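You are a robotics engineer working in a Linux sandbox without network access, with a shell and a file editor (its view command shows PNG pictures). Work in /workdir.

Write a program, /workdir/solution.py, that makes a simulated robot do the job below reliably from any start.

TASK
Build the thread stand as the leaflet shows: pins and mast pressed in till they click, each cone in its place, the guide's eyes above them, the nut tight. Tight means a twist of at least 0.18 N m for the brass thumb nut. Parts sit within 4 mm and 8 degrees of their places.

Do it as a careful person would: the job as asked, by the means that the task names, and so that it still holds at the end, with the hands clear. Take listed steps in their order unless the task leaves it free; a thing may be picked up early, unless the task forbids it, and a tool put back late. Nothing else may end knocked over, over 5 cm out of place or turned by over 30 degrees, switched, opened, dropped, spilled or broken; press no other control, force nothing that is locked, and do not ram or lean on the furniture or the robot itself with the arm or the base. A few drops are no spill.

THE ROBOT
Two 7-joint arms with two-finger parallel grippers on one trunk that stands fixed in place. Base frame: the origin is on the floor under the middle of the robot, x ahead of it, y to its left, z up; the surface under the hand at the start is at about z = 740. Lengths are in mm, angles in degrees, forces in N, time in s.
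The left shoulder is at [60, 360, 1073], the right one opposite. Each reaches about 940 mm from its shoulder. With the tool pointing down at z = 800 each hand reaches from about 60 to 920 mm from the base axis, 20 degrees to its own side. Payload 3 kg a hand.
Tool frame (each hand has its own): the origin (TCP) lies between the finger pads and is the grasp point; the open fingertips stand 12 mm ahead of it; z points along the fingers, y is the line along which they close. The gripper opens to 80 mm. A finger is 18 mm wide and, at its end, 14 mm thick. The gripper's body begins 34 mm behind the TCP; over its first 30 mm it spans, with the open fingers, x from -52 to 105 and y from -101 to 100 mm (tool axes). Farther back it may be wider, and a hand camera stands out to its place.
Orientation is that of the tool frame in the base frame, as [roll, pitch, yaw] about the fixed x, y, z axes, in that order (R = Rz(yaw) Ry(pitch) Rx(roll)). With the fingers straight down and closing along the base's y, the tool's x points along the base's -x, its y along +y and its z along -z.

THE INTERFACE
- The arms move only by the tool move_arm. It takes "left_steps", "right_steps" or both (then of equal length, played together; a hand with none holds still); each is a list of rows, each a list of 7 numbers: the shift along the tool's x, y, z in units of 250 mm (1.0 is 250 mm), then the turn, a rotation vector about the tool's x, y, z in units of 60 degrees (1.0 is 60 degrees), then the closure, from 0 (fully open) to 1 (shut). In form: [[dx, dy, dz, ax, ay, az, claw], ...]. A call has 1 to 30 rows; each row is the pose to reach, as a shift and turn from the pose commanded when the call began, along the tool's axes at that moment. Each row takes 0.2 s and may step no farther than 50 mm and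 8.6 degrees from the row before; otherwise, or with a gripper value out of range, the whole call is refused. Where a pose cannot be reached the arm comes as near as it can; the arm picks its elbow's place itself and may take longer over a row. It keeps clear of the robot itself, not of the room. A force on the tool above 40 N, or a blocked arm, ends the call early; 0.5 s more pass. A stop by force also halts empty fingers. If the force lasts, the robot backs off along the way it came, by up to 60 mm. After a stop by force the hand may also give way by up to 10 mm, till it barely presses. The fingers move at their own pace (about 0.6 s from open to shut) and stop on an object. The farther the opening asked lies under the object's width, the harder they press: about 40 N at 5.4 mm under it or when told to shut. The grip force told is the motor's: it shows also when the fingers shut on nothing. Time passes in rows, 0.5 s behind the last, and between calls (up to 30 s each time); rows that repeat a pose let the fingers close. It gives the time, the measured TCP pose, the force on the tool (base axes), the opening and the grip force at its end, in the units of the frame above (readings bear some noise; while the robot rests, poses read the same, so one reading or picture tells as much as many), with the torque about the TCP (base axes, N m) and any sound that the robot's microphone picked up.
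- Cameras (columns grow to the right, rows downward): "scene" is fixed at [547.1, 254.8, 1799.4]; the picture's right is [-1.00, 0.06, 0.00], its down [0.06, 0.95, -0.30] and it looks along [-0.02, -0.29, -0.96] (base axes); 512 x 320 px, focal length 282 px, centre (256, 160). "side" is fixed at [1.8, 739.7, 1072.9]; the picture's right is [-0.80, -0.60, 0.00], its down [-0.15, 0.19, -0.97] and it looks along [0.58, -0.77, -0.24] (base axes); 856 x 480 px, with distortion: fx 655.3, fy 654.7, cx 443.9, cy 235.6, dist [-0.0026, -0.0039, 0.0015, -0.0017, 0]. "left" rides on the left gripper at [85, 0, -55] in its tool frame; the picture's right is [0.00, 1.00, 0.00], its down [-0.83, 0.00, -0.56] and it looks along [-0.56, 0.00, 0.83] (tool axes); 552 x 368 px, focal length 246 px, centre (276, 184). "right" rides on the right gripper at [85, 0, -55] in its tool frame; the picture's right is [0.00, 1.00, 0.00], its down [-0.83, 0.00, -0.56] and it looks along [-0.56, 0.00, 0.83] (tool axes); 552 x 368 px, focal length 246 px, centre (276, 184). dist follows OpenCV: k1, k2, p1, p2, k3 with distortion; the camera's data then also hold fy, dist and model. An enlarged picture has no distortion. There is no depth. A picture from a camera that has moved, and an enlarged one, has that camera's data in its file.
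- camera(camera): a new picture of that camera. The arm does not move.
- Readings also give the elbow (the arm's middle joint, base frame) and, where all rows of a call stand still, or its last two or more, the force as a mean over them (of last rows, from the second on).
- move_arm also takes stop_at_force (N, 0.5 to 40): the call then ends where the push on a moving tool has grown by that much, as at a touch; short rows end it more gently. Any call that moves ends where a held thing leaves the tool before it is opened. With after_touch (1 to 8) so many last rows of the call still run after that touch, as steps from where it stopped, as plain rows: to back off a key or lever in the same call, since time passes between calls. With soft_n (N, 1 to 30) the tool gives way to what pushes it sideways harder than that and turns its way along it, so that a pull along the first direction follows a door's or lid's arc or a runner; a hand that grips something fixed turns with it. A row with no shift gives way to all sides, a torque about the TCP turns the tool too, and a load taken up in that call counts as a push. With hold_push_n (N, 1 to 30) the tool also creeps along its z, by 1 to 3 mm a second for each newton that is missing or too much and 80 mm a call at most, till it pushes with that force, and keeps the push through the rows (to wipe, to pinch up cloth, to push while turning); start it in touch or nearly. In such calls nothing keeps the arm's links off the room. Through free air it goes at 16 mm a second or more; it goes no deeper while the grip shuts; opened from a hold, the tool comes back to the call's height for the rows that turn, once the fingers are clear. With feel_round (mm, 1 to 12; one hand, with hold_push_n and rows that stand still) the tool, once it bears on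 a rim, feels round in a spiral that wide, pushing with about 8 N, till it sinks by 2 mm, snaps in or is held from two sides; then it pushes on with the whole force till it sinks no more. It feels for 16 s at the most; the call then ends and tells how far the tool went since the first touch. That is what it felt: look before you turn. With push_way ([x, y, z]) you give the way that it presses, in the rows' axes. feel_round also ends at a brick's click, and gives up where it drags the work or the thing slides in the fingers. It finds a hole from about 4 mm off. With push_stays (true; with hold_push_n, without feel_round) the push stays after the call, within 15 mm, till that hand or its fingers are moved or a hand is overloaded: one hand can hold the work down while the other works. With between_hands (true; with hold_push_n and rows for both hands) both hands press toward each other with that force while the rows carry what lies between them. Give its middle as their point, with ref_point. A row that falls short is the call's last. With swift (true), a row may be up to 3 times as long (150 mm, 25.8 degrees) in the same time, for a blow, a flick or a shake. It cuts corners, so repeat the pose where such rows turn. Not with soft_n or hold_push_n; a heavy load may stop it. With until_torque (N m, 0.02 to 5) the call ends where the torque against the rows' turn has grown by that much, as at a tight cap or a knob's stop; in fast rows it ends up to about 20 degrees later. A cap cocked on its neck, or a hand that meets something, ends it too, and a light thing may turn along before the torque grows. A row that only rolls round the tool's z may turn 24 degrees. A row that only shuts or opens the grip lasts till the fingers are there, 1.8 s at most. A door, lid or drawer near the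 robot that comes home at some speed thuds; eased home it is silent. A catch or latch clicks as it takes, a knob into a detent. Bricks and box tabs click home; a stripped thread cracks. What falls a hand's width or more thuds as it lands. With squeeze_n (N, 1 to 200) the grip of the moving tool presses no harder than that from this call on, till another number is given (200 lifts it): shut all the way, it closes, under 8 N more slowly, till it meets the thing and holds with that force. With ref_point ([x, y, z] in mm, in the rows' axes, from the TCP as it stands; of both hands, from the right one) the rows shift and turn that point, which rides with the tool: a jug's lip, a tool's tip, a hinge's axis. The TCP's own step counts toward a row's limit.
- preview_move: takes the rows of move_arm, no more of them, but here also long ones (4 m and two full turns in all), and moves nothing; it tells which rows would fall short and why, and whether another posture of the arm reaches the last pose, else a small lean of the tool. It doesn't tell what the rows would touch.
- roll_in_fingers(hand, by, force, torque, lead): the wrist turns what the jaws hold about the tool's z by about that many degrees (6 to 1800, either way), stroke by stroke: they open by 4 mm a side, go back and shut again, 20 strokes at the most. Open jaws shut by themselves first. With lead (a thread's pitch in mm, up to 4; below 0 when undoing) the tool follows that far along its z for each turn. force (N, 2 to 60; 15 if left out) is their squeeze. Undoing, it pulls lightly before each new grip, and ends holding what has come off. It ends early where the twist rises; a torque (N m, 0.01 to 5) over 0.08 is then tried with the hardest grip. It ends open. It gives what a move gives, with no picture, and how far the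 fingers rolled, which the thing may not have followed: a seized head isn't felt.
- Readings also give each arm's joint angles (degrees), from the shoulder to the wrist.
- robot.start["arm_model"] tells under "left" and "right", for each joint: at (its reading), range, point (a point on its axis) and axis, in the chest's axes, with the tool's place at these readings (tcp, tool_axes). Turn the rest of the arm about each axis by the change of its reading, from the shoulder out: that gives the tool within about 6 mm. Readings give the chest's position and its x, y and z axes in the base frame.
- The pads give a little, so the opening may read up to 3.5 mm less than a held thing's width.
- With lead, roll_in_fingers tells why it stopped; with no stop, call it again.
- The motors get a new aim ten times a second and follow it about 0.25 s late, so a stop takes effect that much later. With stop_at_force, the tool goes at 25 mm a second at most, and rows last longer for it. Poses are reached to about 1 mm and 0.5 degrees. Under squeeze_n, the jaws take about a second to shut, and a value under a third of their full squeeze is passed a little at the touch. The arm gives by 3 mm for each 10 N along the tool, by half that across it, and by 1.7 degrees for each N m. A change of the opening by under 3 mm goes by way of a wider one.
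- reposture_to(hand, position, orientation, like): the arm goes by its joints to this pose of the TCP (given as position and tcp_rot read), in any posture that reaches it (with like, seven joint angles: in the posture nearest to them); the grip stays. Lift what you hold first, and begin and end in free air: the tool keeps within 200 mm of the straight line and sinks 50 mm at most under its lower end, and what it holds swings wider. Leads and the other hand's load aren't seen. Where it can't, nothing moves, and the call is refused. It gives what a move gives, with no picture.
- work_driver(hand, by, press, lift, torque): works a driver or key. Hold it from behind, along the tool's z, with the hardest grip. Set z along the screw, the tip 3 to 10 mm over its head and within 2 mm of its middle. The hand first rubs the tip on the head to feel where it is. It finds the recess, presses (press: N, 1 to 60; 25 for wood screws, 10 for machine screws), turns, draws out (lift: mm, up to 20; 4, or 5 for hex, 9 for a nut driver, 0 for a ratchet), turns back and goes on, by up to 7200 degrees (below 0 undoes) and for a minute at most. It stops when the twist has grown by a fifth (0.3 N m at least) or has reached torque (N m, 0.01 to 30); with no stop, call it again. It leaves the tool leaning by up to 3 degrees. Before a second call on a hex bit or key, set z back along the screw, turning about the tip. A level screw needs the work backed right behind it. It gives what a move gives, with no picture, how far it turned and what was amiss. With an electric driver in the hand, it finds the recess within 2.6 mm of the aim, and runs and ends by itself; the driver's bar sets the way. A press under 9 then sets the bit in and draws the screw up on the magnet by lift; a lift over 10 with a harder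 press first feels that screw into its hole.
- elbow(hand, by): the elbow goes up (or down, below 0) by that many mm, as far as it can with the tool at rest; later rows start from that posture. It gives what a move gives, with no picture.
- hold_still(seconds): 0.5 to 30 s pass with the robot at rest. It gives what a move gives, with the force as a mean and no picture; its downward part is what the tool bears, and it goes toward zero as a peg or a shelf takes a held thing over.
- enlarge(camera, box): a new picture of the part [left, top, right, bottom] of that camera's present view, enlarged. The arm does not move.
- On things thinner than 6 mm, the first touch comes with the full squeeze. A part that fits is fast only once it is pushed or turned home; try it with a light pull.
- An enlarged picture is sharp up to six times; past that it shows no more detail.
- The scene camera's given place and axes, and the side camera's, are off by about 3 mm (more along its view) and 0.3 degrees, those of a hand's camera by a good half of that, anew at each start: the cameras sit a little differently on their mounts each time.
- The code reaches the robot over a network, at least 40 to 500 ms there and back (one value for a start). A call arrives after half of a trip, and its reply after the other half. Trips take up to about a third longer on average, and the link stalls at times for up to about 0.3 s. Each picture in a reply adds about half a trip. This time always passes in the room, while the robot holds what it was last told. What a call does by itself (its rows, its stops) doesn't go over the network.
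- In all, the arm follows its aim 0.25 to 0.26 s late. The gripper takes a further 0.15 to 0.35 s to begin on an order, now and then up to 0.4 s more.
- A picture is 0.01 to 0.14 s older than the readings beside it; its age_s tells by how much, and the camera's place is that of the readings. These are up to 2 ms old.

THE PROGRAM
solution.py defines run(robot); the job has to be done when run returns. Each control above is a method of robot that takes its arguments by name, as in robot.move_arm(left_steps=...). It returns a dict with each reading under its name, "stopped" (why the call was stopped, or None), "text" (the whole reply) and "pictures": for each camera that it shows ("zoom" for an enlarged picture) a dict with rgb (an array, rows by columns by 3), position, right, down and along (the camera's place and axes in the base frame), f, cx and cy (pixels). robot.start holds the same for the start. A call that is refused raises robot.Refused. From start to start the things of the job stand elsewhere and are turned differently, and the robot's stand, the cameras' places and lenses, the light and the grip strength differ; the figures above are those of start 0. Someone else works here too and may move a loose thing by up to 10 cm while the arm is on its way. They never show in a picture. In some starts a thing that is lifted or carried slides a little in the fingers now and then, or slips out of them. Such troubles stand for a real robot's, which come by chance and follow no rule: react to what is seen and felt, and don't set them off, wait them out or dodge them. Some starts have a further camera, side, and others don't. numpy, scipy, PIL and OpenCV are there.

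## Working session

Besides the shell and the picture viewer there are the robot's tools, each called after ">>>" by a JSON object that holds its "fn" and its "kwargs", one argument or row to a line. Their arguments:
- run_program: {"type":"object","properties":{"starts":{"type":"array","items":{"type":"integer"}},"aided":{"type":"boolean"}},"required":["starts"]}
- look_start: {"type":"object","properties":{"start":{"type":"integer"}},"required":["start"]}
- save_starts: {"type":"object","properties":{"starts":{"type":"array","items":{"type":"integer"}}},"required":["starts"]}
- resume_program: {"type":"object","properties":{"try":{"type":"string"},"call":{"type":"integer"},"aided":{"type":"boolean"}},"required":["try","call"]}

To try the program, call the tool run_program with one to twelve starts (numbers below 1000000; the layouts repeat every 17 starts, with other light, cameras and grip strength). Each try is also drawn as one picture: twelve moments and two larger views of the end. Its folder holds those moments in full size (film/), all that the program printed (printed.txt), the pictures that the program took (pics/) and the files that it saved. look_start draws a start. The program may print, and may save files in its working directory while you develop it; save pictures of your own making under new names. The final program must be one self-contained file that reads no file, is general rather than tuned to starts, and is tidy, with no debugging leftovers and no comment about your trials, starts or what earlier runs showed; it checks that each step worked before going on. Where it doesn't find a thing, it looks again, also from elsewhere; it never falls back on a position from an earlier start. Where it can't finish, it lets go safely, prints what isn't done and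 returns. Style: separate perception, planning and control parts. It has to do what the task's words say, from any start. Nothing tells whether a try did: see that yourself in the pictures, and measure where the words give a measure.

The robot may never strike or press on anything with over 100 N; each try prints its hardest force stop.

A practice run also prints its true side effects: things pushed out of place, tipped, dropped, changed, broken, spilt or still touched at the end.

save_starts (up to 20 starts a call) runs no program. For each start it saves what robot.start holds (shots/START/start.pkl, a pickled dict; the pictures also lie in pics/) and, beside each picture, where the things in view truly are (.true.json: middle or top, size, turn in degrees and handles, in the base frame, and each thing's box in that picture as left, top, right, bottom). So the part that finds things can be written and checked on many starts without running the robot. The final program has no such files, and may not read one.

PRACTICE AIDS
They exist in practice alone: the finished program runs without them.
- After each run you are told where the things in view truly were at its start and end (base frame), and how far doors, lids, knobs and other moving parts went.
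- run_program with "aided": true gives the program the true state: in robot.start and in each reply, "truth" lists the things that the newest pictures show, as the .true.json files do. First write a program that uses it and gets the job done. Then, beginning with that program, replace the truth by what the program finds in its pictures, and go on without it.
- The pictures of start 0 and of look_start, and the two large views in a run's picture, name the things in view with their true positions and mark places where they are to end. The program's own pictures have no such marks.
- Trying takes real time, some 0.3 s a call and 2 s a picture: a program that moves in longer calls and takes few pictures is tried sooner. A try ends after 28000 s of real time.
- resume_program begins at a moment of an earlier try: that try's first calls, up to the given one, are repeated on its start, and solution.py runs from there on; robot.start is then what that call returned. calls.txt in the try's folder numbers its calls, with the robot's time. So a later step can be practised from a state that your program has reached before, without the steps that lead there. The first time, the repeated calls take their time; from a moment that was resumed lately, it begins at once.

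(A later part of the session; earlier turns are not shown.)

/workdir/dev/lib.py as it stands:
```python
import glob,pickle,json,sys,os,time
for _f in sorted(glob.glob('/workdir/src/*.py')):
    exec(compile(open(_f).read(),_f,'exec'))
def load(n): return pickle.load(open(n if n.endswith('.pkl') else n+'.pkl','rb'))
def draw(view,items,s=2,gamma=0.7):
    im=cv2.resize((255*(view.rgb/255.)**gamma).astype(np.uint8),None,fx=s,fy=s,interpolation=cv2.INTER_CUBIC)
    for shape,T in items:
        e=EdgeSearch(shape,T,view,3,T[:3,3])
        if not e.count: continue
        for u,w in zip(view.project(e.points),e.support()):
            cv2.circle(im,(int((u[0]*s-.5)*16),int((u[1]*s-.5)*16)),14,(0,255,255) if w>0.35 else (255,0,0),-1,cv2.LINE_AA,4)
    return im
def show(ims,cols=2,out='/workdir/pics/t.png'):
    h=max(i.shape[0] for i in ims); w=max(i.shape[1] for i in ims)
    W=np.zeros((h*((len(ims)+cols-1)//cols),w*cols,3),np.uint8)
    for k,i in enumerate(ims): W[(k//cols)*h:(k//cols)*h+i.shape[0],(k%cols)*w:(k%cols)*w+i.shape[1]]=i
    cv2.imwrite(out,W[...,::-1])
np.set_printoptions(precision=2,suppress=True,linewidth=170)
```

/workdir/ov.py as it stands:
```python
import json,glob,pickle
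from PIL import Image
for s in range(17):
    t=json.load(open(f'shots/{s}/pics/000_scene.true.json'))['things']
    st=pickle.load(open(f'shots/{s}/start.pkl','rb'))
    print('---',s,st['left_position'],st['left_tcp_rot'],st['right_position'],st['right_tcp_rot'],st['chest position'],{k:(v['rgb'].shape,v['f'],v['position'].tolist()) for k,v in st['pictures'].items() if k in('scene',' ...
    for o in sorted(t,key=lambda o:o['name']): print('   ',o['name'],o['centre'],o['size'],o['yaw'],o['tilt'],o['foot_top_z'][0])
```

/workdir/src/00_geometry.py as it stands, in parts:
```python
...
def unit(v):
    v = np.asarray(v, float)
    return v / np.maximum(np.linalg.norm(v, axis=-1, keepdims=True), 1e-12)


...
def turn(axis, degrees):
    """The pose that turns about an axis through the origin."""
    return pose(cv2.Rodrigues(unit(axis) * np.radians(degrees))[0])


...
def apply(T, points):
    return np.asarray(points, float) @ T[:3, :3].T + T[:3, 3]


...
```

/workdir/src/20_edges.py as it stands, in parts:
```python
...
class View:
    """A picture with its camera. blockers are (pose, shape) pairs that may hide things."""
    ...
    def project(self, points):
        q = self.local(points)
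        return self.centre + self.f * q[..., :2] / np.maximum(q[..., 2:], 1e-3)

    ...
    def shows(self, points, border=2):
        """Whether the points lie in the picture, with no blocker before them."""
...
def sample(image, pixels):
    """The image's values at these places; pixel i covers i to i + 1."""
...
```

```bash
cd /workdir; cat dev/mosaic.py dev/sv.py; python3 - <<'E'
import pickle
d=pickle.load(open('data/survey0.pkl','rb'))
print(d['start'].keys())
for t in d['start']['truth']: print(t)
print(d['start']['arm_model']['left'])
E
cat dev/x_phys2.py dev/x_phys3.py
```

```text
exec(open('/workdir/dev/lib.py').read())
def mosaic(views,z,xs=(200,1000),ys=(-600,650),s=1.0):
    x,y=np.meshgrid(np.arange(xs[1],xs[0],-1/s),np.arange(ys[1],ys[0],-1/s),indexing='ij')
    P=np.stack([x,y,0*x+z],-1); out=np.zeros(P.shape,np.uint8); best=np.full(x.shape,1e9)
    for v in views:
        ok=v.shows(P); d=np.where(ok,np.linalg.norm(P-v.eye,axis=-1),1e9); m=d<best
        out[m]=sample(v.rgb,v.project(P))[m]; best=np.minimum(best,d)
    return out
if __name__=='__main__':
    ims=[]
    for s in map(int,sys.argv[1:]):
        d=load(f'/workdir/data/survey{s}')
        t=json.load(open(f'/workdir/shots/{s}/pics/000_scene.true.json'))['things']
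        m=[o for o in t if 'mast' in o['name']]
        o=np.array(m[0]['centre'][:2])-[378,144] if m else np.zeros(2)
        ims.append(mosaic([View(v['pic']) for k,v in enumerate(d['views']) if k%6<4],749,(250+o[0],950+o[0]),(-700+o[1],550+o[1]),0.44))
    show(ims,3)
exec(open('/workdir/dev/lib.py').read())
d=load(sys.argv[1]+'/survey')
show([v['pic']['rgb'][::-1,::-1] for v in d['views']],3)
dict_keys(['stopped', 'text', 'time', 'left_position', 'left_tcp_rot', 'left_force', 'left_moment', 'left_opening', 'left_finger_force', 'left_joint angles', 'left_elbow', 'right_position', 'right_tcp_rot', 'right_force', 'right_moment', 'right_opening', 'right_finger_force', 'right_joint angles', 'right_elbow', 'chest position', 'chest axes', 'truth', 'arm_model'])
{'name': 'thread stand base', 'centre': [573.0, -50.0, 771.0], 'size': [250.0, 125.0, 44.0], 'yaw': -90.0, 'tilt': 0, 'foot_top_z': [749.0, 793.0]}
{'name': 'grey cone disc', 'centre': [386.0, 294.0, 753.0], 'size': [56.0, 56.0, 8.0], 'yaw': -179.0, 'tilt': 0, 'foot_top_z': [749.0, 757.0]}
{'name': 'white cone insert', 'centre': [573.0, -229.0, 768.0], 'size': [31.0, 29.0, 38.0], 'yaw': 165.0, 'tilt': 0, 'foot_top_z': [749.0, 787.0]}
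{'name': 'red thread cone', 'centre': [362.0, -257.0, 800.0], 'size': [56.0, 56.0, 102.0], 'yaw': -15.0, 'tilt': 0, 'foot_top_z': [749.0, 851.0]}
{'name': 'grey cone disc', 'centre': [578.0, 150.0, 753.0], 'size': [56.0, 56.0, 8.0], 'yaw': 165.0, 'tilt': 0, 'foot_top_z': [749.0, 757.0]}
{'name': 'white cone insert', 'centre': [390.0, -473.0, 759.0], 'size': [31.0, 29.0, 38.0], 'yaw': -90.0, 'tilt': 0, 'foot_top_z': [740.0, 778.0]}
{'name': 'yellow thread cone', 'centre': [760.0, 20.0, 788.0], 'size': [56.0, 56.0, 102.0], 'yaw': -153.0, 'tilt': 52, 'foot_top_z': [729.0, 846.0]}
{'name': 'grey cone disc', 'centre': [497.0, 358.0, 744.0], 'size': [56.0, 56.0, 8.0], 'yaw': 72.0, 'tilt': 0, 'foot_top_z': [740.0, 748.0]}
{'name': 'white cone insert', 'centre': [346.0, -358.0, 768.0], 'size': [31.0, 29.0, 38.0], 'yaw': 33.0, 'tilt': 0, 'foot_top_z': [749.0, 787.0]}
{'name': 'blue thread cone', 'centre': [622.0, -364.0, 800.0], 'size': [56.0, 56.0, 102.0], 'yaw': 178.0, 'tilt': 0, 'foot_top_z': [749.0, 851.0]}
{'name': 'thread guide', 'centre': [413.0, -115.0, 754.0], 'size': [190.0, 83.0, 10.0], 'yaw': -90.0, 'tilt': 0, 'foot_top_z': [749.0, 759.0]}
{'name': 'steel spool pin', 'centre': [648.0, 260.0, 804.0], 'size': [8.0, 8.0, 100.0], 'yaw': -90.0, 'tilt': 0, 'foot_top_z': [754.0, 854.0]}
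{'name': 'steel spool pin', 'centre': [648.0, 220.0, 804.0], 'size': [8.0, 8.0, 100.0], 'yaw': -90.0, 'tilt': 0, 'foot_top_z': [754.0, 854.0]}
{'name': 'steel spool pin', 'centre': [648.0, 180.0, 804.0], 'size': [8.0, 8.0, 100.0], 'yaw': -90.0, 'tilt': 0, 'foot_top_z': [754.0, 854.0]}
{'name': 'square mast', 'centre': [378.0, 144.0, 769.0], 'size': [12.0, 12.0, 282.0], 'yaw': 115.0, 'tilt': 90, 'foot_top_z': [763.0, 775.0]}
{'name': 'brass thumb nut', 'centre': [321.0, -122.0, 752.0], 'size': [28.0, 28.0, 14.0], 'yaw': 124.0, 'tilt': 48, 'foot_top_z': [733.0, 771.0]}
{'at': [14.47, -3.28, 5.97, 133.14, 0.44, 50.12, 20.18], 'range': [[-164.0, 164.0], [-99.0, 99.0], [-164.0, 164.0], [6.0, 174.0], [-164.0, 164.0], [-33.0, 179.0], [-209.0, 119.0]], 'point': [[60.0, 360.0, 0.0], [60.0, 360.0, 0.0], [42.5, 364.5, 315.5], [119.7, 335.7, 320.2], [445.7, 215.4, 137.2], [445.7, 215.4, 137.2], [528.4, 185.1, 30.2]], 'axis': [[0.0, 0.0, -1.0], [0.2499, 0.9683, 0.0], [0.0553, -0.0143, -0.9984], [0.3492, 0.937, 0.0059], [-0.7203, 0.2644, 0.6413], [0.3446, 0.9388, 0.0], [0.0, -0.0001, 1.0]], 'slides': [False, False, False, False, False, False, False], 'tcp': [528.3, 185.1, -69.8], 'tool_axes': [[-1.0, -0.0005, 0.0], [-0.0005, 1.0, 0.0001], [0.0, 0.0001, -1.0]]}
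def run(robot):
    body = Body(robot); l, r = Hand(body, 'left'), Hand(body, 'right')
    L(list(robot.start.keys()))
    B = shift(573.4, -50, 749) @ turn(Z, -90)
    boss = [apply(B, [x, -22, 28]) for x in (-80, 0, 80)]
    tips = [np.array(p) for p in ((553, 29, 867), (552.6, -50, 867), (551.2, -130, 867))]
    for k, (xy, phi, ypick, yplace) in enumerate([((556, 130), 0, -90, 0), ((527, 251), 45, 0, 60), ((445, 104), 38, 0, 0)]):
        R = DOWN @ turn(Y, phi)
        low = 12.5 * np.cos(np.radians(phi)) + 9 * np.sin(np.radians(phi))
        off = np.array([3.0 * (phi > 0), 0, low + 1.0])
        G = shift(*xy, 749) @ turn(Z, ypick) @ shift(*off) @ R
        l.asked_opening = 72
        travel(l, up(G, 50), 950); settle(l, up(G, 50))
        snap(l, f'disc{k}_pre', [*xy, 753], 45)
        l.move(up(G, 4), 15, 1); settle(l, up(G, 4)); l.move(up(G, -4), 2, stop_at_force=4); st(l, f'touch {G[2,3]}')
        l.move(G, 2); grip(l, 0); st(l, 'grip disc')
        l.move(up(G, 60), 10); st(l, 'lifted')
        P = shift(*tips[k]) @ turn(Z, yplace) @ shift(*off) @ R
        travel(l, up(P, 4), 930); settle(l, up(P, 4))
        snap(l, f'disc{k}_own', tips[k], 45); snap(r, f'disc{k}_obs', tips[k] + [0, 0, 15], 60); tr(body, 'disc')
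        Q = shift(*boss[k]) @ turn(Z, yplace) @ shift(*off) @ R
        l.move(between(P, Q, 42 / 90) if phi == 0 else up(Q, -3), 5, stop_at_force=8); st(l, f'down {Q[2,3]}')
        snap(r, f'disc{k}_low', boss[k] + [0, 0, 40], 70); tr(body, 'disc')
        grip(l, 72); st(l, 'open'); l.move(up(l.T, 110), 20); st(l, 'off')
    for k, (xyz, phi, ypick, yplace) in enumerate([((681, -155, 749), 0, 90, 0), ((679, -347, 749), 35, 90, 0), ((549, -489, 740), 35, 180, 0)]):
        if k == 0:
            park(r); travel(l, look_at(boss[1] + [0, 0, 30], -60, 65, 340, 12), 1000)
        R = DOWN @ turn(Y, phi)
        off = np.array([0, 0, 30])
        G = shift(*xyz) @ turn(Z, ypick) @ shift(*off) @ R
        r.asked_opening = 50
        travel(r, up(G, 50), 960); settle(r, up(G, 50))
        snap(r, f'ins{k}_pre', np.array(xyz) + [0, 0, 20], 35)
        r.move(G, 15, 1); settle(r, G); grip(r, 0); st(r, 'grip insert')
        r.move(up(G, 60), 10); st(r, 'lifted')
        P = shift(*tips[k]) @ turn(Z, yplace) @ shift(*off) @ R
        travel(r, up(P, 4), 960); settle(r, up(P, 4))
        snap(r, f'ins{k}_own', tips[k] + [0, 0, 10], 40); snap(l, f'ins{k}_obs', tips[k] + [0, 0, 15], 45); tr(body, 'insert')
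        Q = shift(*boss[k]) @ shift(0, 0, 8) @ turn(Z, yplace) @ shift(*off) @ R
        r.move(between(P, Q, 60 / 82) if phi == 0 else up(Q, -3), 5, stop_at_force=8); st(r, f'down {Q[2,3]}')
        grip(r, 50); st(r, 'open'); r.move(up(r.T, 110), 20); st(r, 'off')
        snap(l, f'ins{k}_low', boss[k] + [0, 0, 30], 45); tr(body, 'insert')
    for k, (xyz, ypick, yplace) in enumerate([((508, -310, 749), 0, 0), ((616, -267, 749), 0, 0), ((682, -44, 749), 0, 0)]):
        off = np.array([0, 0, 82])
        G = shift(*xyz) @ turn(Z, ypick) @ shift(*off) @ DOWN
        r.asked_opening = 62
        travel(r, up(G, 60), 960); settle(r, up(G, 60))
        snap(r, f'cone{k}_pre', np.array(xyz) + [0, 0, 60], 65)
        r.move(G, 15, 1); settle(r, G); grip(r, 0); st(r, 'grip cone')
        r.move(up(G, 60), 10); st(r, 'lifted')
        P = shift(*tips[k]) @ turn(Z, yplace) @ shift(*off) @ DOWN
        travel(r, up(P, 4), 1010); settle(r, up(P, 4))
        snap(r, f'cone{k}_own', tips[k] + [0, 0, 20], 70); snap(l, f'cone{k}_obs', tips[k] + [0, 0, 40], 70); tr(body, 'd cone')
        Q = shift(*boss[k]) @ shift(0, 0, 8) @ turn(Z, yplace) @ shift(*off) @ DOWN
        r.move(up(Q, -3), 5, stop_at_force=8); st(r, f'down {Q[2,3]}')
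        grip(r, 62); st(r, 'open'); r.move(up(r.T, 110), 20); st(r, 'off')
        snap(l, f'cone{k}_low', boss[k] + [0, 0, 50], 70); tr(body, 'd cone')
def run(robot):
    body = Body(robot); l, r = Hand(body, 'left'), Hand(body, 'right')
    B = shift(573.4, -50, 749) @ turn(Z, -90)
    sock = apply(B, [0, 42, 44])
    park(l)
    body.call('reposture_to', hand='right', position=[400, -380, 1120], orientation=[180, 0, 180], like=[-5, -25, -5, 145, 0, 62, -8]); st(r, 'repost')
    G = shift(378, 110, 769 + 3.5) @ turn(Z, 90) @ DOWN
    r.asked_opening = 30
    travel(r, up(G, 50), 1050); settle(r, up(G, 50)); snap(r, 'mast_pre', [378, 110, 769], 60); tr(body, 'mast')
    r.move(G, 15, 1); settle(r, G); grip(r, 0); st(r, 'grip mast')
    r.move(up(G, 60), 10); st(r, 'lifted'); snap(r, 'mast_held', [378, 150, 829], 80); tr(body, 'mast')
    M = shift(378, 285, 769) @ turn(X, 90)
    held = inverse(G) @ M
    P = shift(*sock) @ turn(Z, 180) @ inverse(held)
    L(P[:3, :3], P[:3, 3])
    go(r, at_z(G, 1120), 25); go(r, at_z(P, 1120), 25)
    travel(l, look_at(sock, -90, 55, 340, 10), 1050)
    go(r, up(P, 6), 20); settle(r, up(P, 6))
    snap(l, 'mast_obs', sock + [0, 0, 20], 40); tr(body, 'mast'); snap(r, 'mast_own', sock, 60)
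    t = [o for o in body.readings['truth'] if 'mast' in o['name']]
    for d in range(0, 50, 3):
        s = r.move(up(P, -d), 3, stop_at_force=20); heard = bool(body.sounds); st(r, f'down {d}')
        if s or heard or r.reading('force')[2] > 25: break
    snap(l, 'mast_in', sock + [0, 0, 20], 40); tr(body, 'mast')
    grip(r, 30); r.move(r.T @ shift(0, 0, -50)); snap(l, 'mast_in2', sock + [0, 0, 120], 140); tr(body, 'mast')
```

View /workdir/start0/pics/000_scene.png

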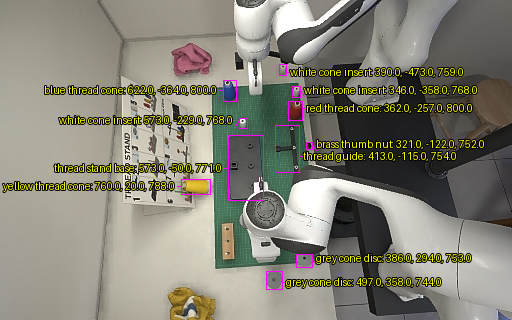

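```bash
cd /workdir; python3 - <<'E'
exec(open('/workdir/dev/lib.py').read())
d=load('/workdir/data/survey0')
show([v['pic']['rgb'][::-1,::-1] for v in d['views']],3)
E
python3 ov.py 2>/dev/null | head -60
```

```text
--- 0 [528.3, 185.3, 1003.1] [-180.0, 0.0, -180.0] [523.8, -258.8, 1055.4] [180.0, 0.0, 180.0] [0.1, -0.3, 1072.9] {'scene': ((320, 512, 3), 282.3, [547.1, 254.8, 1799.4]), 'side': ((480, 856, 3), 655.3, [1.8, 739.7, 1072.9])}
    blue thread cone [622.0, -364.0, 800.0] [56.0, 56.0, 102.0] 178.0 0 749.0
    brass thumb nut [321.0, -122.0, 752.0] [28.0, 28.0, 14.0] 124.0 48 733.0
    grey cone disc [386.0, 294.0, 753.0] [56.0, 56.0, 8.0] -179.0 0 749.0
    grey cone disc [578.0, 150.0, 753.0] [56.0, 56.0, 8.0] 165.0 0 749.0
    grey cone disc [497.0, 358.0, 744.0] [56.0, 56.0, 8.0] 72.0 0 740.0
    red thread cone [362.0, -257.0, 800.0] [56.0, 56.0, 102.0] -15.0 0 749.0
    square mast [378.0, 144.0, 769.0] [12.0, 12.0, 282.0] 115.0 90 763.0
    steel spool pin [648.0, 260.0, 804.0] [8.0, 8.0, 100.0] -90.0 0 754.0
    steel spool pin [648.0, 220.0, 804.0] [8.0, 8.0, 100.0] -90.0 0 754.0
    steel spool pin [648.0, 180.0, 804.0] [8.0, 8.0, 100.0] -90.0 0 754.0
    thread guide [413.0, -115.0, 754.0] [190.0, 83.0, 10.0] -90.0 0 749.0
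    thread stand base [573.0, -50.0, 771.0] [250.0, 125.0, 44.0] -90.0 0 749.0
    white cone insert [573.0, -229.0, 768.0] [31.0, 29.0, 38.0] 165.0 0 749.0
    white cone insert [390.0, -473.0, 759.0] [31.0, 29.0, 38.0] -90.0 0 740.0
    white cone insert [346.0, -358.0, 768.0] [31.0, 29.0, 38.0] 33.0 0 749.0
    yellow thread cone [760.0, 20.0, 788.0] [56.0, 56.0, 102.0] -153.0 52 729.0
--- 1 [495.5, 167.6, 1041.6] [180.0, 0.0, 180.0] [562.8, -349.4, 1087.9] [180.0, 0.0, -180.0] [0.1, 0.1, 1073.0] {'scene': ((320, 512, 3), 378.6, [404.2, 321.2, 2235.4]), 'side': ((480, 856, 3), 482.4, [276.2, 795.6, 1532.1])}
    blue thread cone [374.0, -309.0, 800.0] [56.0, 56.0, 102.0] -120.0 0 749.0
    brass thumb nut [538.0, -317.0, 752.0] [28.0, 28.0, 14.0] 152.0 48 733.0
    grey cone disc [658.0, 436.0, 749.0] [56.0, 56.0, 8.0] -3.0 10 740.0
    grey cone disc [533.0, 268.0, 753.0] [56.0, 56.0, 8.0] 29.0 0 749.0
    grey cone disc [421.0, 477.0, 744.0] [56.0, 56.0, 8.0] 144.0 0 740.0
    red thread cone [617.0, -400.0, 763.0] [56.0, 56.0, 102.0] -159.0 96 723.0
    square mast [378.0, 244.0, 769.0] [12.0, 12.0, 282.0] 127.0 90 763.0
    steel spool pin [648.0, 360.0, 804.0] [8.0, 8.0, 100.0] -90.0 0 754.0
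    steel spool pin [648.0, 320.0, 804.0] [8.0, 8.0, 100.0] -90.0 0 754.0
    steel spool pin [648.0, 280.0, 804.0] [8.0, 8.0, 100.0] -90.0 0 754.0
    thread guide [384.0, -36.0, 754.0] [190.0, 83.0, 10.0] -118.0 0 749.0
    thread stand base [606.0, 78.0, 771.0] [250.0, 125.0, 44.0] 95.0 0 749.0
    white cone insert [559.0, -113.0, 768.0] [31.0, 29.0, 38.0] -80.0 0 749.0
    white cone insert [455.0, -340.0, 753.0] [31.0, 29.0, 38.0] -165.0 95 732.0
    white cone insert [757.0, -206.0, 759.0] [31.0, 29.0, 38.0] 32.0 0 740.0
    yellow thread cone [578.0, -189.0, 800.0] [56.0, 56.0, 102.0] 138.0 0 749.0
--- 2 [650.1, 159.9, 1016.8] [-180.0, 0.0, -180.0] [559.7, -279.1, 1040.8] [180.0, 0.0, 180.0] [0.2, -0.1, 1072.8] {'scene': ((320, 512, 3), 436.1, [112.0, -18.0, 1809.2]), 'side': ((480, 856, 3), 542.3, [342.0, 675.1, 1538.3])}
    blue thread cone [474.0, -442.0, 763.0] [56.0, 56.0, 102.0] 169.0 96 718.0
    brass thumb nut [449.0, 70.0, 756.0] [28.0, 28.0, 14.0] -49.0 0 749.0
    grey cone disc [497.0, 392.0, 744.0] [56.0, 56.0, 8.0] -83.0 0 740.0
    grey cone disc [509.0, 292.0, 753.0] [56.0, 56.0, 8.0] 89.0 0 749.0
    grey cone disc [412.0, 347.0, 753.0] [56.0, 56.0, 8.0] 61.0 0 749.0
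    red thread cone [366.0, -217.0, 800.0] [56.0, 56.0, 102.0] -166.0 0 749.0
    square mast [328.0, 194.0, 769.0] [12.0, 12.0, 282.0] 134.0 90 763.0
    steel spool pin [598.0, 310.0, 804.0] [8.0, 8.0, 100.0] -90.0 0 754.0
    steel spool pin [598.0, 270.0, 804.0] [8.0, 8.0, 100.0] -90.0 0 754.0
    steel spool pin [598.0, 230.0, 804.0] [8.0, 8.0, 100.0] -90.0 0 754.0
    thread guide [363.0, -65.0, 754.0] [190.0, 83.0, 10.0] -90.0 0 749.0
    thread stand base [593.0, -21.0, 771.0] [250.0, 125.0, 44.0] 92.0 0 749.0
    white cone insert [466.0, -33.0, 768.0] [31.0, 29.0, 38.0] -154.0 0 749.0
    white cone insert [282.0, -226.0, 768.0] [31.0, 29.0, 38.0] -80.0 0 749.0
    white cone insert [316.0, -390.0, 753.0] [31.0, 29.0, 38.0] 161.0 95 732.0
    yellow thread cone [728.0, -206.0, 763.0] [56.0, 56.0, 102.0] 96.0 97 718.0
--- 3 [506.3, 302.6, 1028.9] [-180.0, 0.0, -180.0] [600.7, -275.5, 1082.0] [180.0, 0.0, -180.0] [-0.0, 0.0, 1072.9] {'scene': ((320, 512, 3), 346.7, [262.1, -110.6, 1799.7]), 'side': ((480, 856, 3), 561.9, [886.1, 715.5, 1572.5])}
    blue thread cone [683.0, 51.0, 800.0] [56.0, 56.0, 102.0] 171.0 0 749.0
    brass thumb nut [419.0, -289.0, 747.0] [28.0, 28.0, 14.0] -66.0 0 740.0
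    grey cone disc [442.0, 548.0, 744.0] [56.0, 56.0, 8.0] 11.0 0 740.0
    grey cone disc [526.0, 300.0, 753.0] [56.0, 56.0, 8.0] -12.0 0 749.0
    grey cone disc [550.0, 425.0, 753.0] [56.0, 56.0, 8.0] -133.0 0 749.0
    red thread cone [548.0, -124.0, 800.0] [56.0, 56.0, 102.0] -118.0 0 749.0
    square mast [378.0, 294.0, 769.0] [12.0, 12.0, 282.0] 110.0 90 763.0
    steel spool pin [648.0, 410.0, 804.0] [8.0, 8.0, 100.0] -90.0 0 754.0
```

View /workdir/pics/t.png

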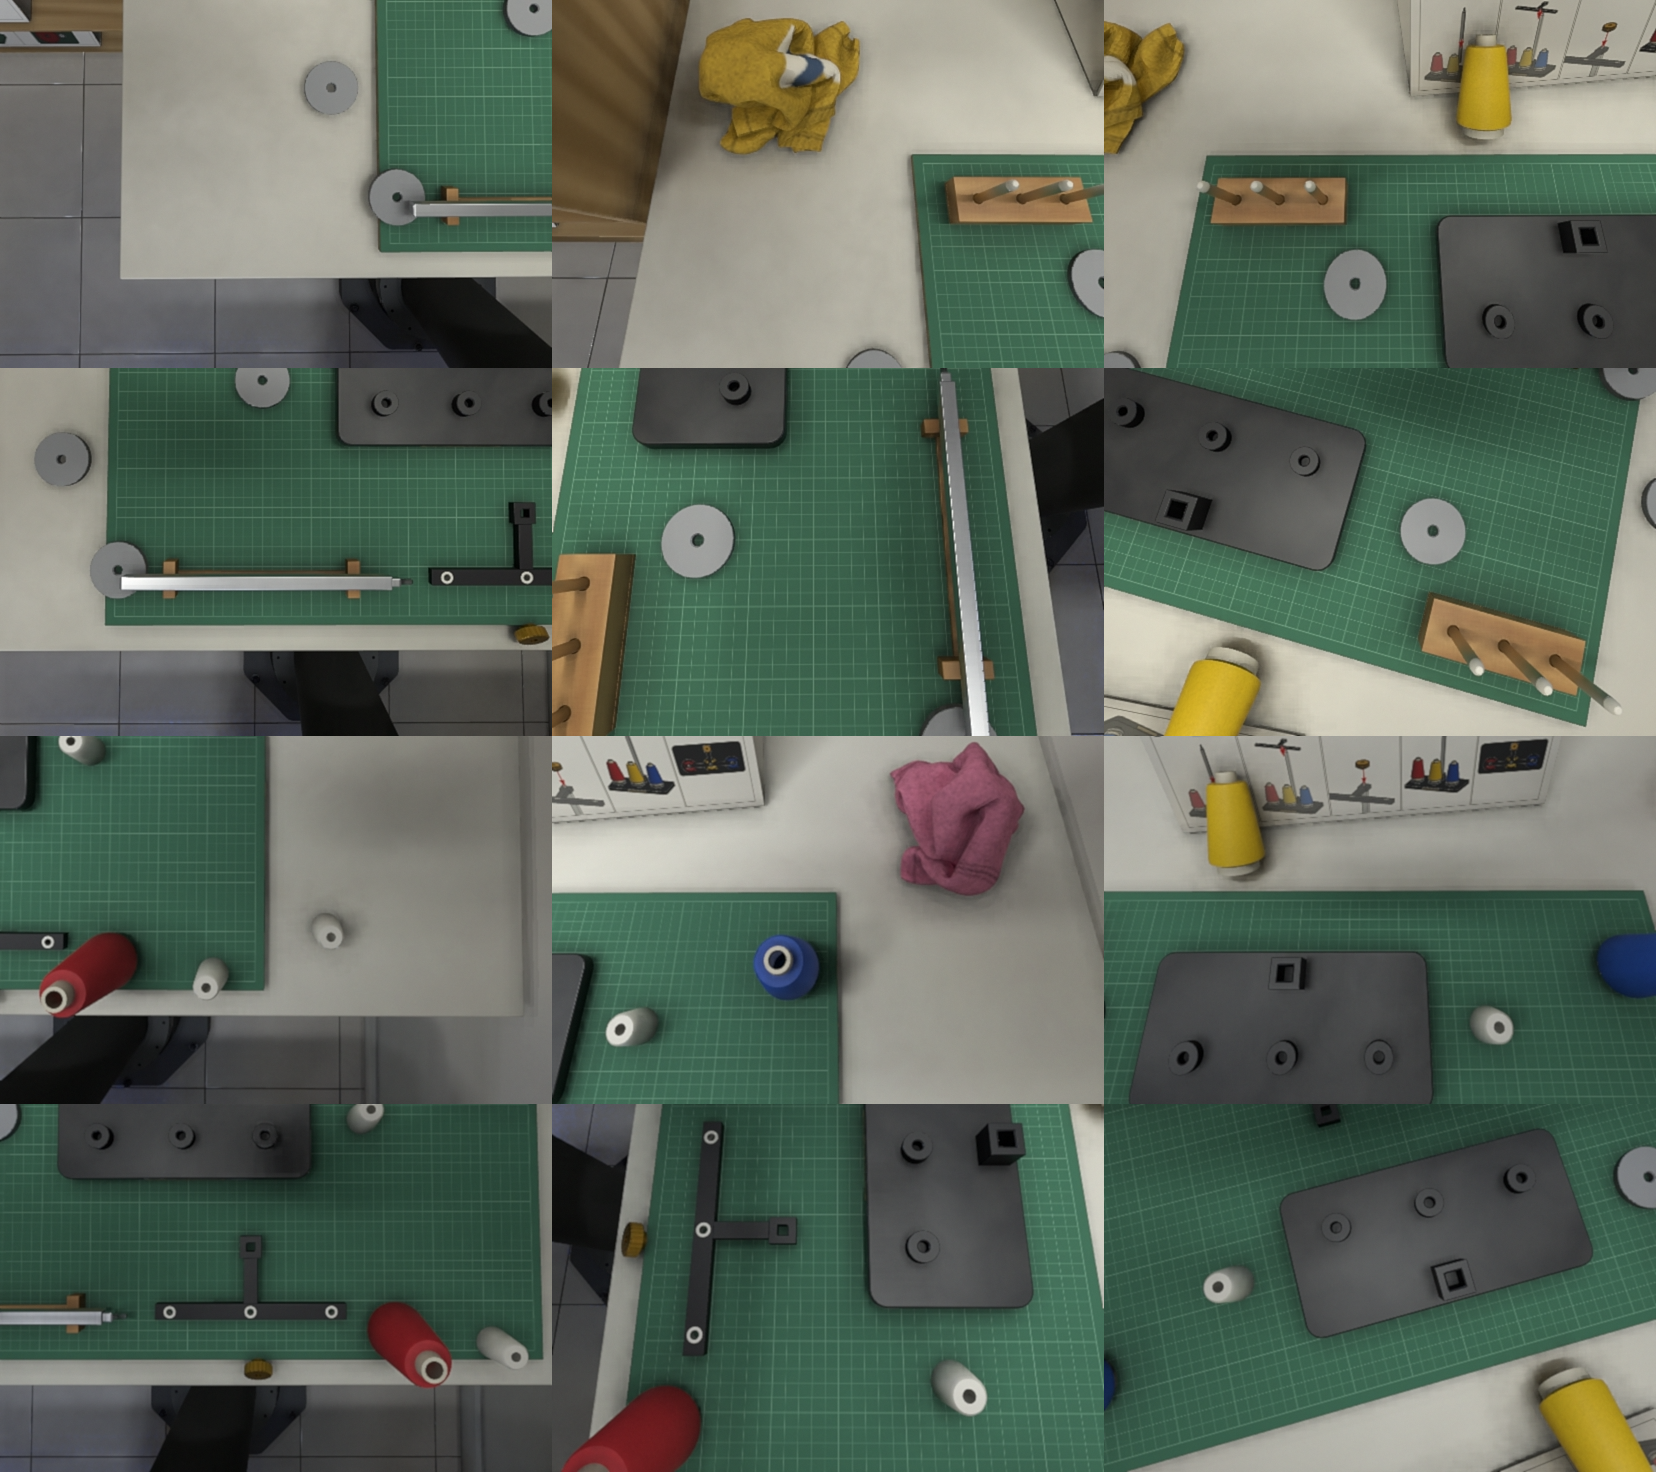

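```bash
cd /workdir; cat > dev/t_col.py <<'E'
exec(open('/workdir/dev/lib.py').read())
from collections import defaultdict
S=defaultdict(list); rel=defaultdict(list)
def truth(s): return json.load(open(f'/workdir/shots/{s}/pics/000_scene.true.json'))['things']
for s in range(17):
    d=load(f'/workdir/data/survey{s}')
    T={}
    for src in [d['start']['truth']]+[v['truth'] for v in d['views']]:
        for o in src or []: T[(o['name'],round(o['centre'][0]/12),round(o['centre'][1]/12))]=o
    m=[o for o in T.values() if 'mast' in o['name']][0]; mc=np.array(m['centre'][:2])+[137,-194]
    for o in T.values(): rel[o['name']].append(np.array(o['centre'][:2])-mc)
    for hand in ('left','right'):
        V=[View(v['pic']) for v in d['views'] if v['hand']==hand]
        ms=[]
        for v in V:
            p=v.rgb.reshape(-1,3).astype(float); g=(p[:,1]>1.2*p[:,0])&(p[:,1]>1.05*p[:,2])&(p[:,1]>25)
            if g.mean()>.05: ms.append(np.median(p[g],0))
        ms=np.array(ms); mat=np.median(ms,0)
        S['mat'].append(mat); S['matspread'].append(ms[:,1].min()/mat[1]*np.ones(3)*100);S['matspread'].append(ms[:,1].max()/mat[1]*np.ones(3)*100)
        for v in V:
            for o in T.values():
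                P=np.array(o['centre'],float); n=o['name']
                if 'disc' in n: P=P+[16,0,4]
                if 'guide' in n: P=P+apply(turn(Z,o['yaw']),[40,-33,5])
                if 'cone' in n and 'thread' in n and o['tilt']<10: P=P-[0,0,20]+unit((v.eye-P)*[1,1,0])*24
                if 'insert' in n or 'nut' in n: P=P+unit((v.eye-P)*[1,1,0])*10
                if v.shows(P[None],10)[0]: S[n].append(sample(v.rgb,v.project(P[None]))[0]/mat*[60,100,78])
            for n,P in (('wood',[*(mc+[148,250]),779]),('table',[*(mc+[-100,500]),740]),('table',[*(mc+[100,-560]),740])):
                P=np.array(P,float)
                if v.shows(P[None],10)[0]: S[n].append(sample(v.rgb,v.project(P[None]))[0]/mat*[60,100,78])
for n,a in S.items():
    a=np.array(a)+1; q=lambda x:np.percentile(x,[3,15,50,85,97]).round(2)
    print(f'{n:20s}',len(a),'g',q(a[:,1]).round(),'r/g',q(a[:,0]/a[:,1]),'b/g',q(a[:,2]/a[:,1]))
for n,a in rel.items(): print(n,np.min(a,0),np.max(a,0))
E
python3 dev/t_col.py; ls runs/01[0-4]_start7/*.pkl | sed 's/runs.//; s/_start7//; s/.pkl//' | tr '\n' ' '
```

```text
mat                  34 g [ 85.  88.  98. 111. 127.] r/g [0.61 0.61 0.63 0.65 0.68] b/g [0.73 0.75 0.78 0.81 0.82]
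matspread            68 g [ 84.  87. 100. 112. 122.] r/g [1. 1. 1. 1. 1.] b/g [1. 1. 1. 1. 1.]
grey cone disc       121 g [107. 118. 135. 157. 168.] r/g [0.95 0.95 0.97 0.98 0.99] b/g [0.98 0.98 0.99 1.   1.02]
table                40 g [131. 136. 152. 175. 186.] r/g [0.97 0.97 1.   1.01 1.02] b/g [0.91 0.91 0.93 0.94 0.94]
steel spool pin      102 g [ 67.  72.  80.  91. 132.] r/g [1.02 1.19 1.26 1.3  1.32] b/g [0.57 0.6  0.63 0.67 0.87]
wood                 44 g [ 74. 102. 118. 136. 169.] r/g [0.96 1.05 1.24 1.29 1.3 ] b/g [0.64 0.65 0.68 0.74 0.93]
thread stand base    89 g [ 56.  63.  75.  90. 107.] r/g [0.95 0.96 0.97 0.98 1.  ] b/g [0.96 0.97 0.98 1.   1.01]
yellow thread cone   68 g [ 66.  77.  91. 115. 166.] r/g [1.03 1.09 1.13 1.17 1.21] b/g [0.17 0.19 0.22 0.28 0.33]
square mast          43 g [118. 135. 170. 226. 254.] r/g [0.92 0.94 0.97 0.98 0.99] b/g [0.96 0.97 0.99 1.01 1.06]
brass thumb nut      60 g [ 37.  47.  79. 146. 246.] r/g [0.65 0.74 1.2  1.28 1.32] b/g [0.13 0.27 0.37 0.65 0.83]
white cone insert    178 g [ 90. 105. 135. 163. 182.] r/g [0.92 0.95 0.97 0.99 1.02] b/g [0.86 0.88 0.9  0.92 0.94]
red thread cone      59 g [21. 26. 29. 33. 49.] r/g [2.1  2.71 3.15 3.55 3.71] b/g [0.92 0.96 1.   1.04 1.08]
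blue thread cone     56 g [31. 38. 48. 66. 82.] r/g [0.49 0.52 0.58 0.67 0.75] b/g [1.59 1.75 1.89 1.98 2.02]
thread guide         51 g [34. 40. 49. 60. 78.] r/g [0.94 0.96 0.97 0.99 1.  ] b/g [0.96 0.98 1.   1.02 1.03]
thread stand base [ 34. -34.] [128.  34.]
grey cone disc [-130.  -56.] [322. 448.]
white cone insert [-210. -439.] [242.  92.]
red thread cone [-180. -450.] [ 253. -116.]
yellow thread cone [-134. -433.] [263.  70.]
blue thread cone [-141. -442.] [278.   6.]
thread guide [-140. -121.] [-101.   -9.]
steel spool pin [131. 221.] [137. 314.]
square mast [-137.  194.] [-137.  194.]
brass thumb nut [-198. -433.] [55. 70.]
010/pin0_in 010/pin0_obs 010/pin0_own 010/pin0_ownwide 010/pin1_in 010/pin1_obs 010/pin1_own 010/pin2_in 010/pin2_obs 010/pin2_own 010/pin_pre 010/pins_done 011/cone0_low 011/cone0_obs 011/cone0_own 011/cone0_pre 011/cone1_low 011/cone1_obs 011/cone1_own 011/cone1_pre 011/cone2_low 011/cone2_obs 011/cone2_own 011/cone2_pre 011/disc0_low 011/disc0_obs 011/disc0_own 011/disc0_pre 011/disc1_low 011/disc1_obs 011/disc1_own 011/disc1_pre 011/disc2_low 011/disc2_obs 011/disc2_own 011/disc2_pre 011/ins0_low 011/ins0_obs 011/ins0_own 011/ins0_pre 011/ins1_low 011/ins1_obs 011/ins1_own 011/ins1_pre 011/ins2_low 011/ins2_obs 011/ins2_own 011/ins2_pre 012/mast_held 012/mast_in 012/mast_in2 012/mast_obs 012/mast_own 012/mast_pre 013/guide_in 013/guide_in2 013/guide_obs 013/guide_own 013/guide_pre 013/nut_end 013/nut_obs 013/nut_own 013/nut_pre 013/nut_roll0 013/nut_roll1 013/nut_roll2 013/nut_roll3 013/nut_roll4 013/nut_touch 014/nut_1052 014/nut_1056 014/nut_end 
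```

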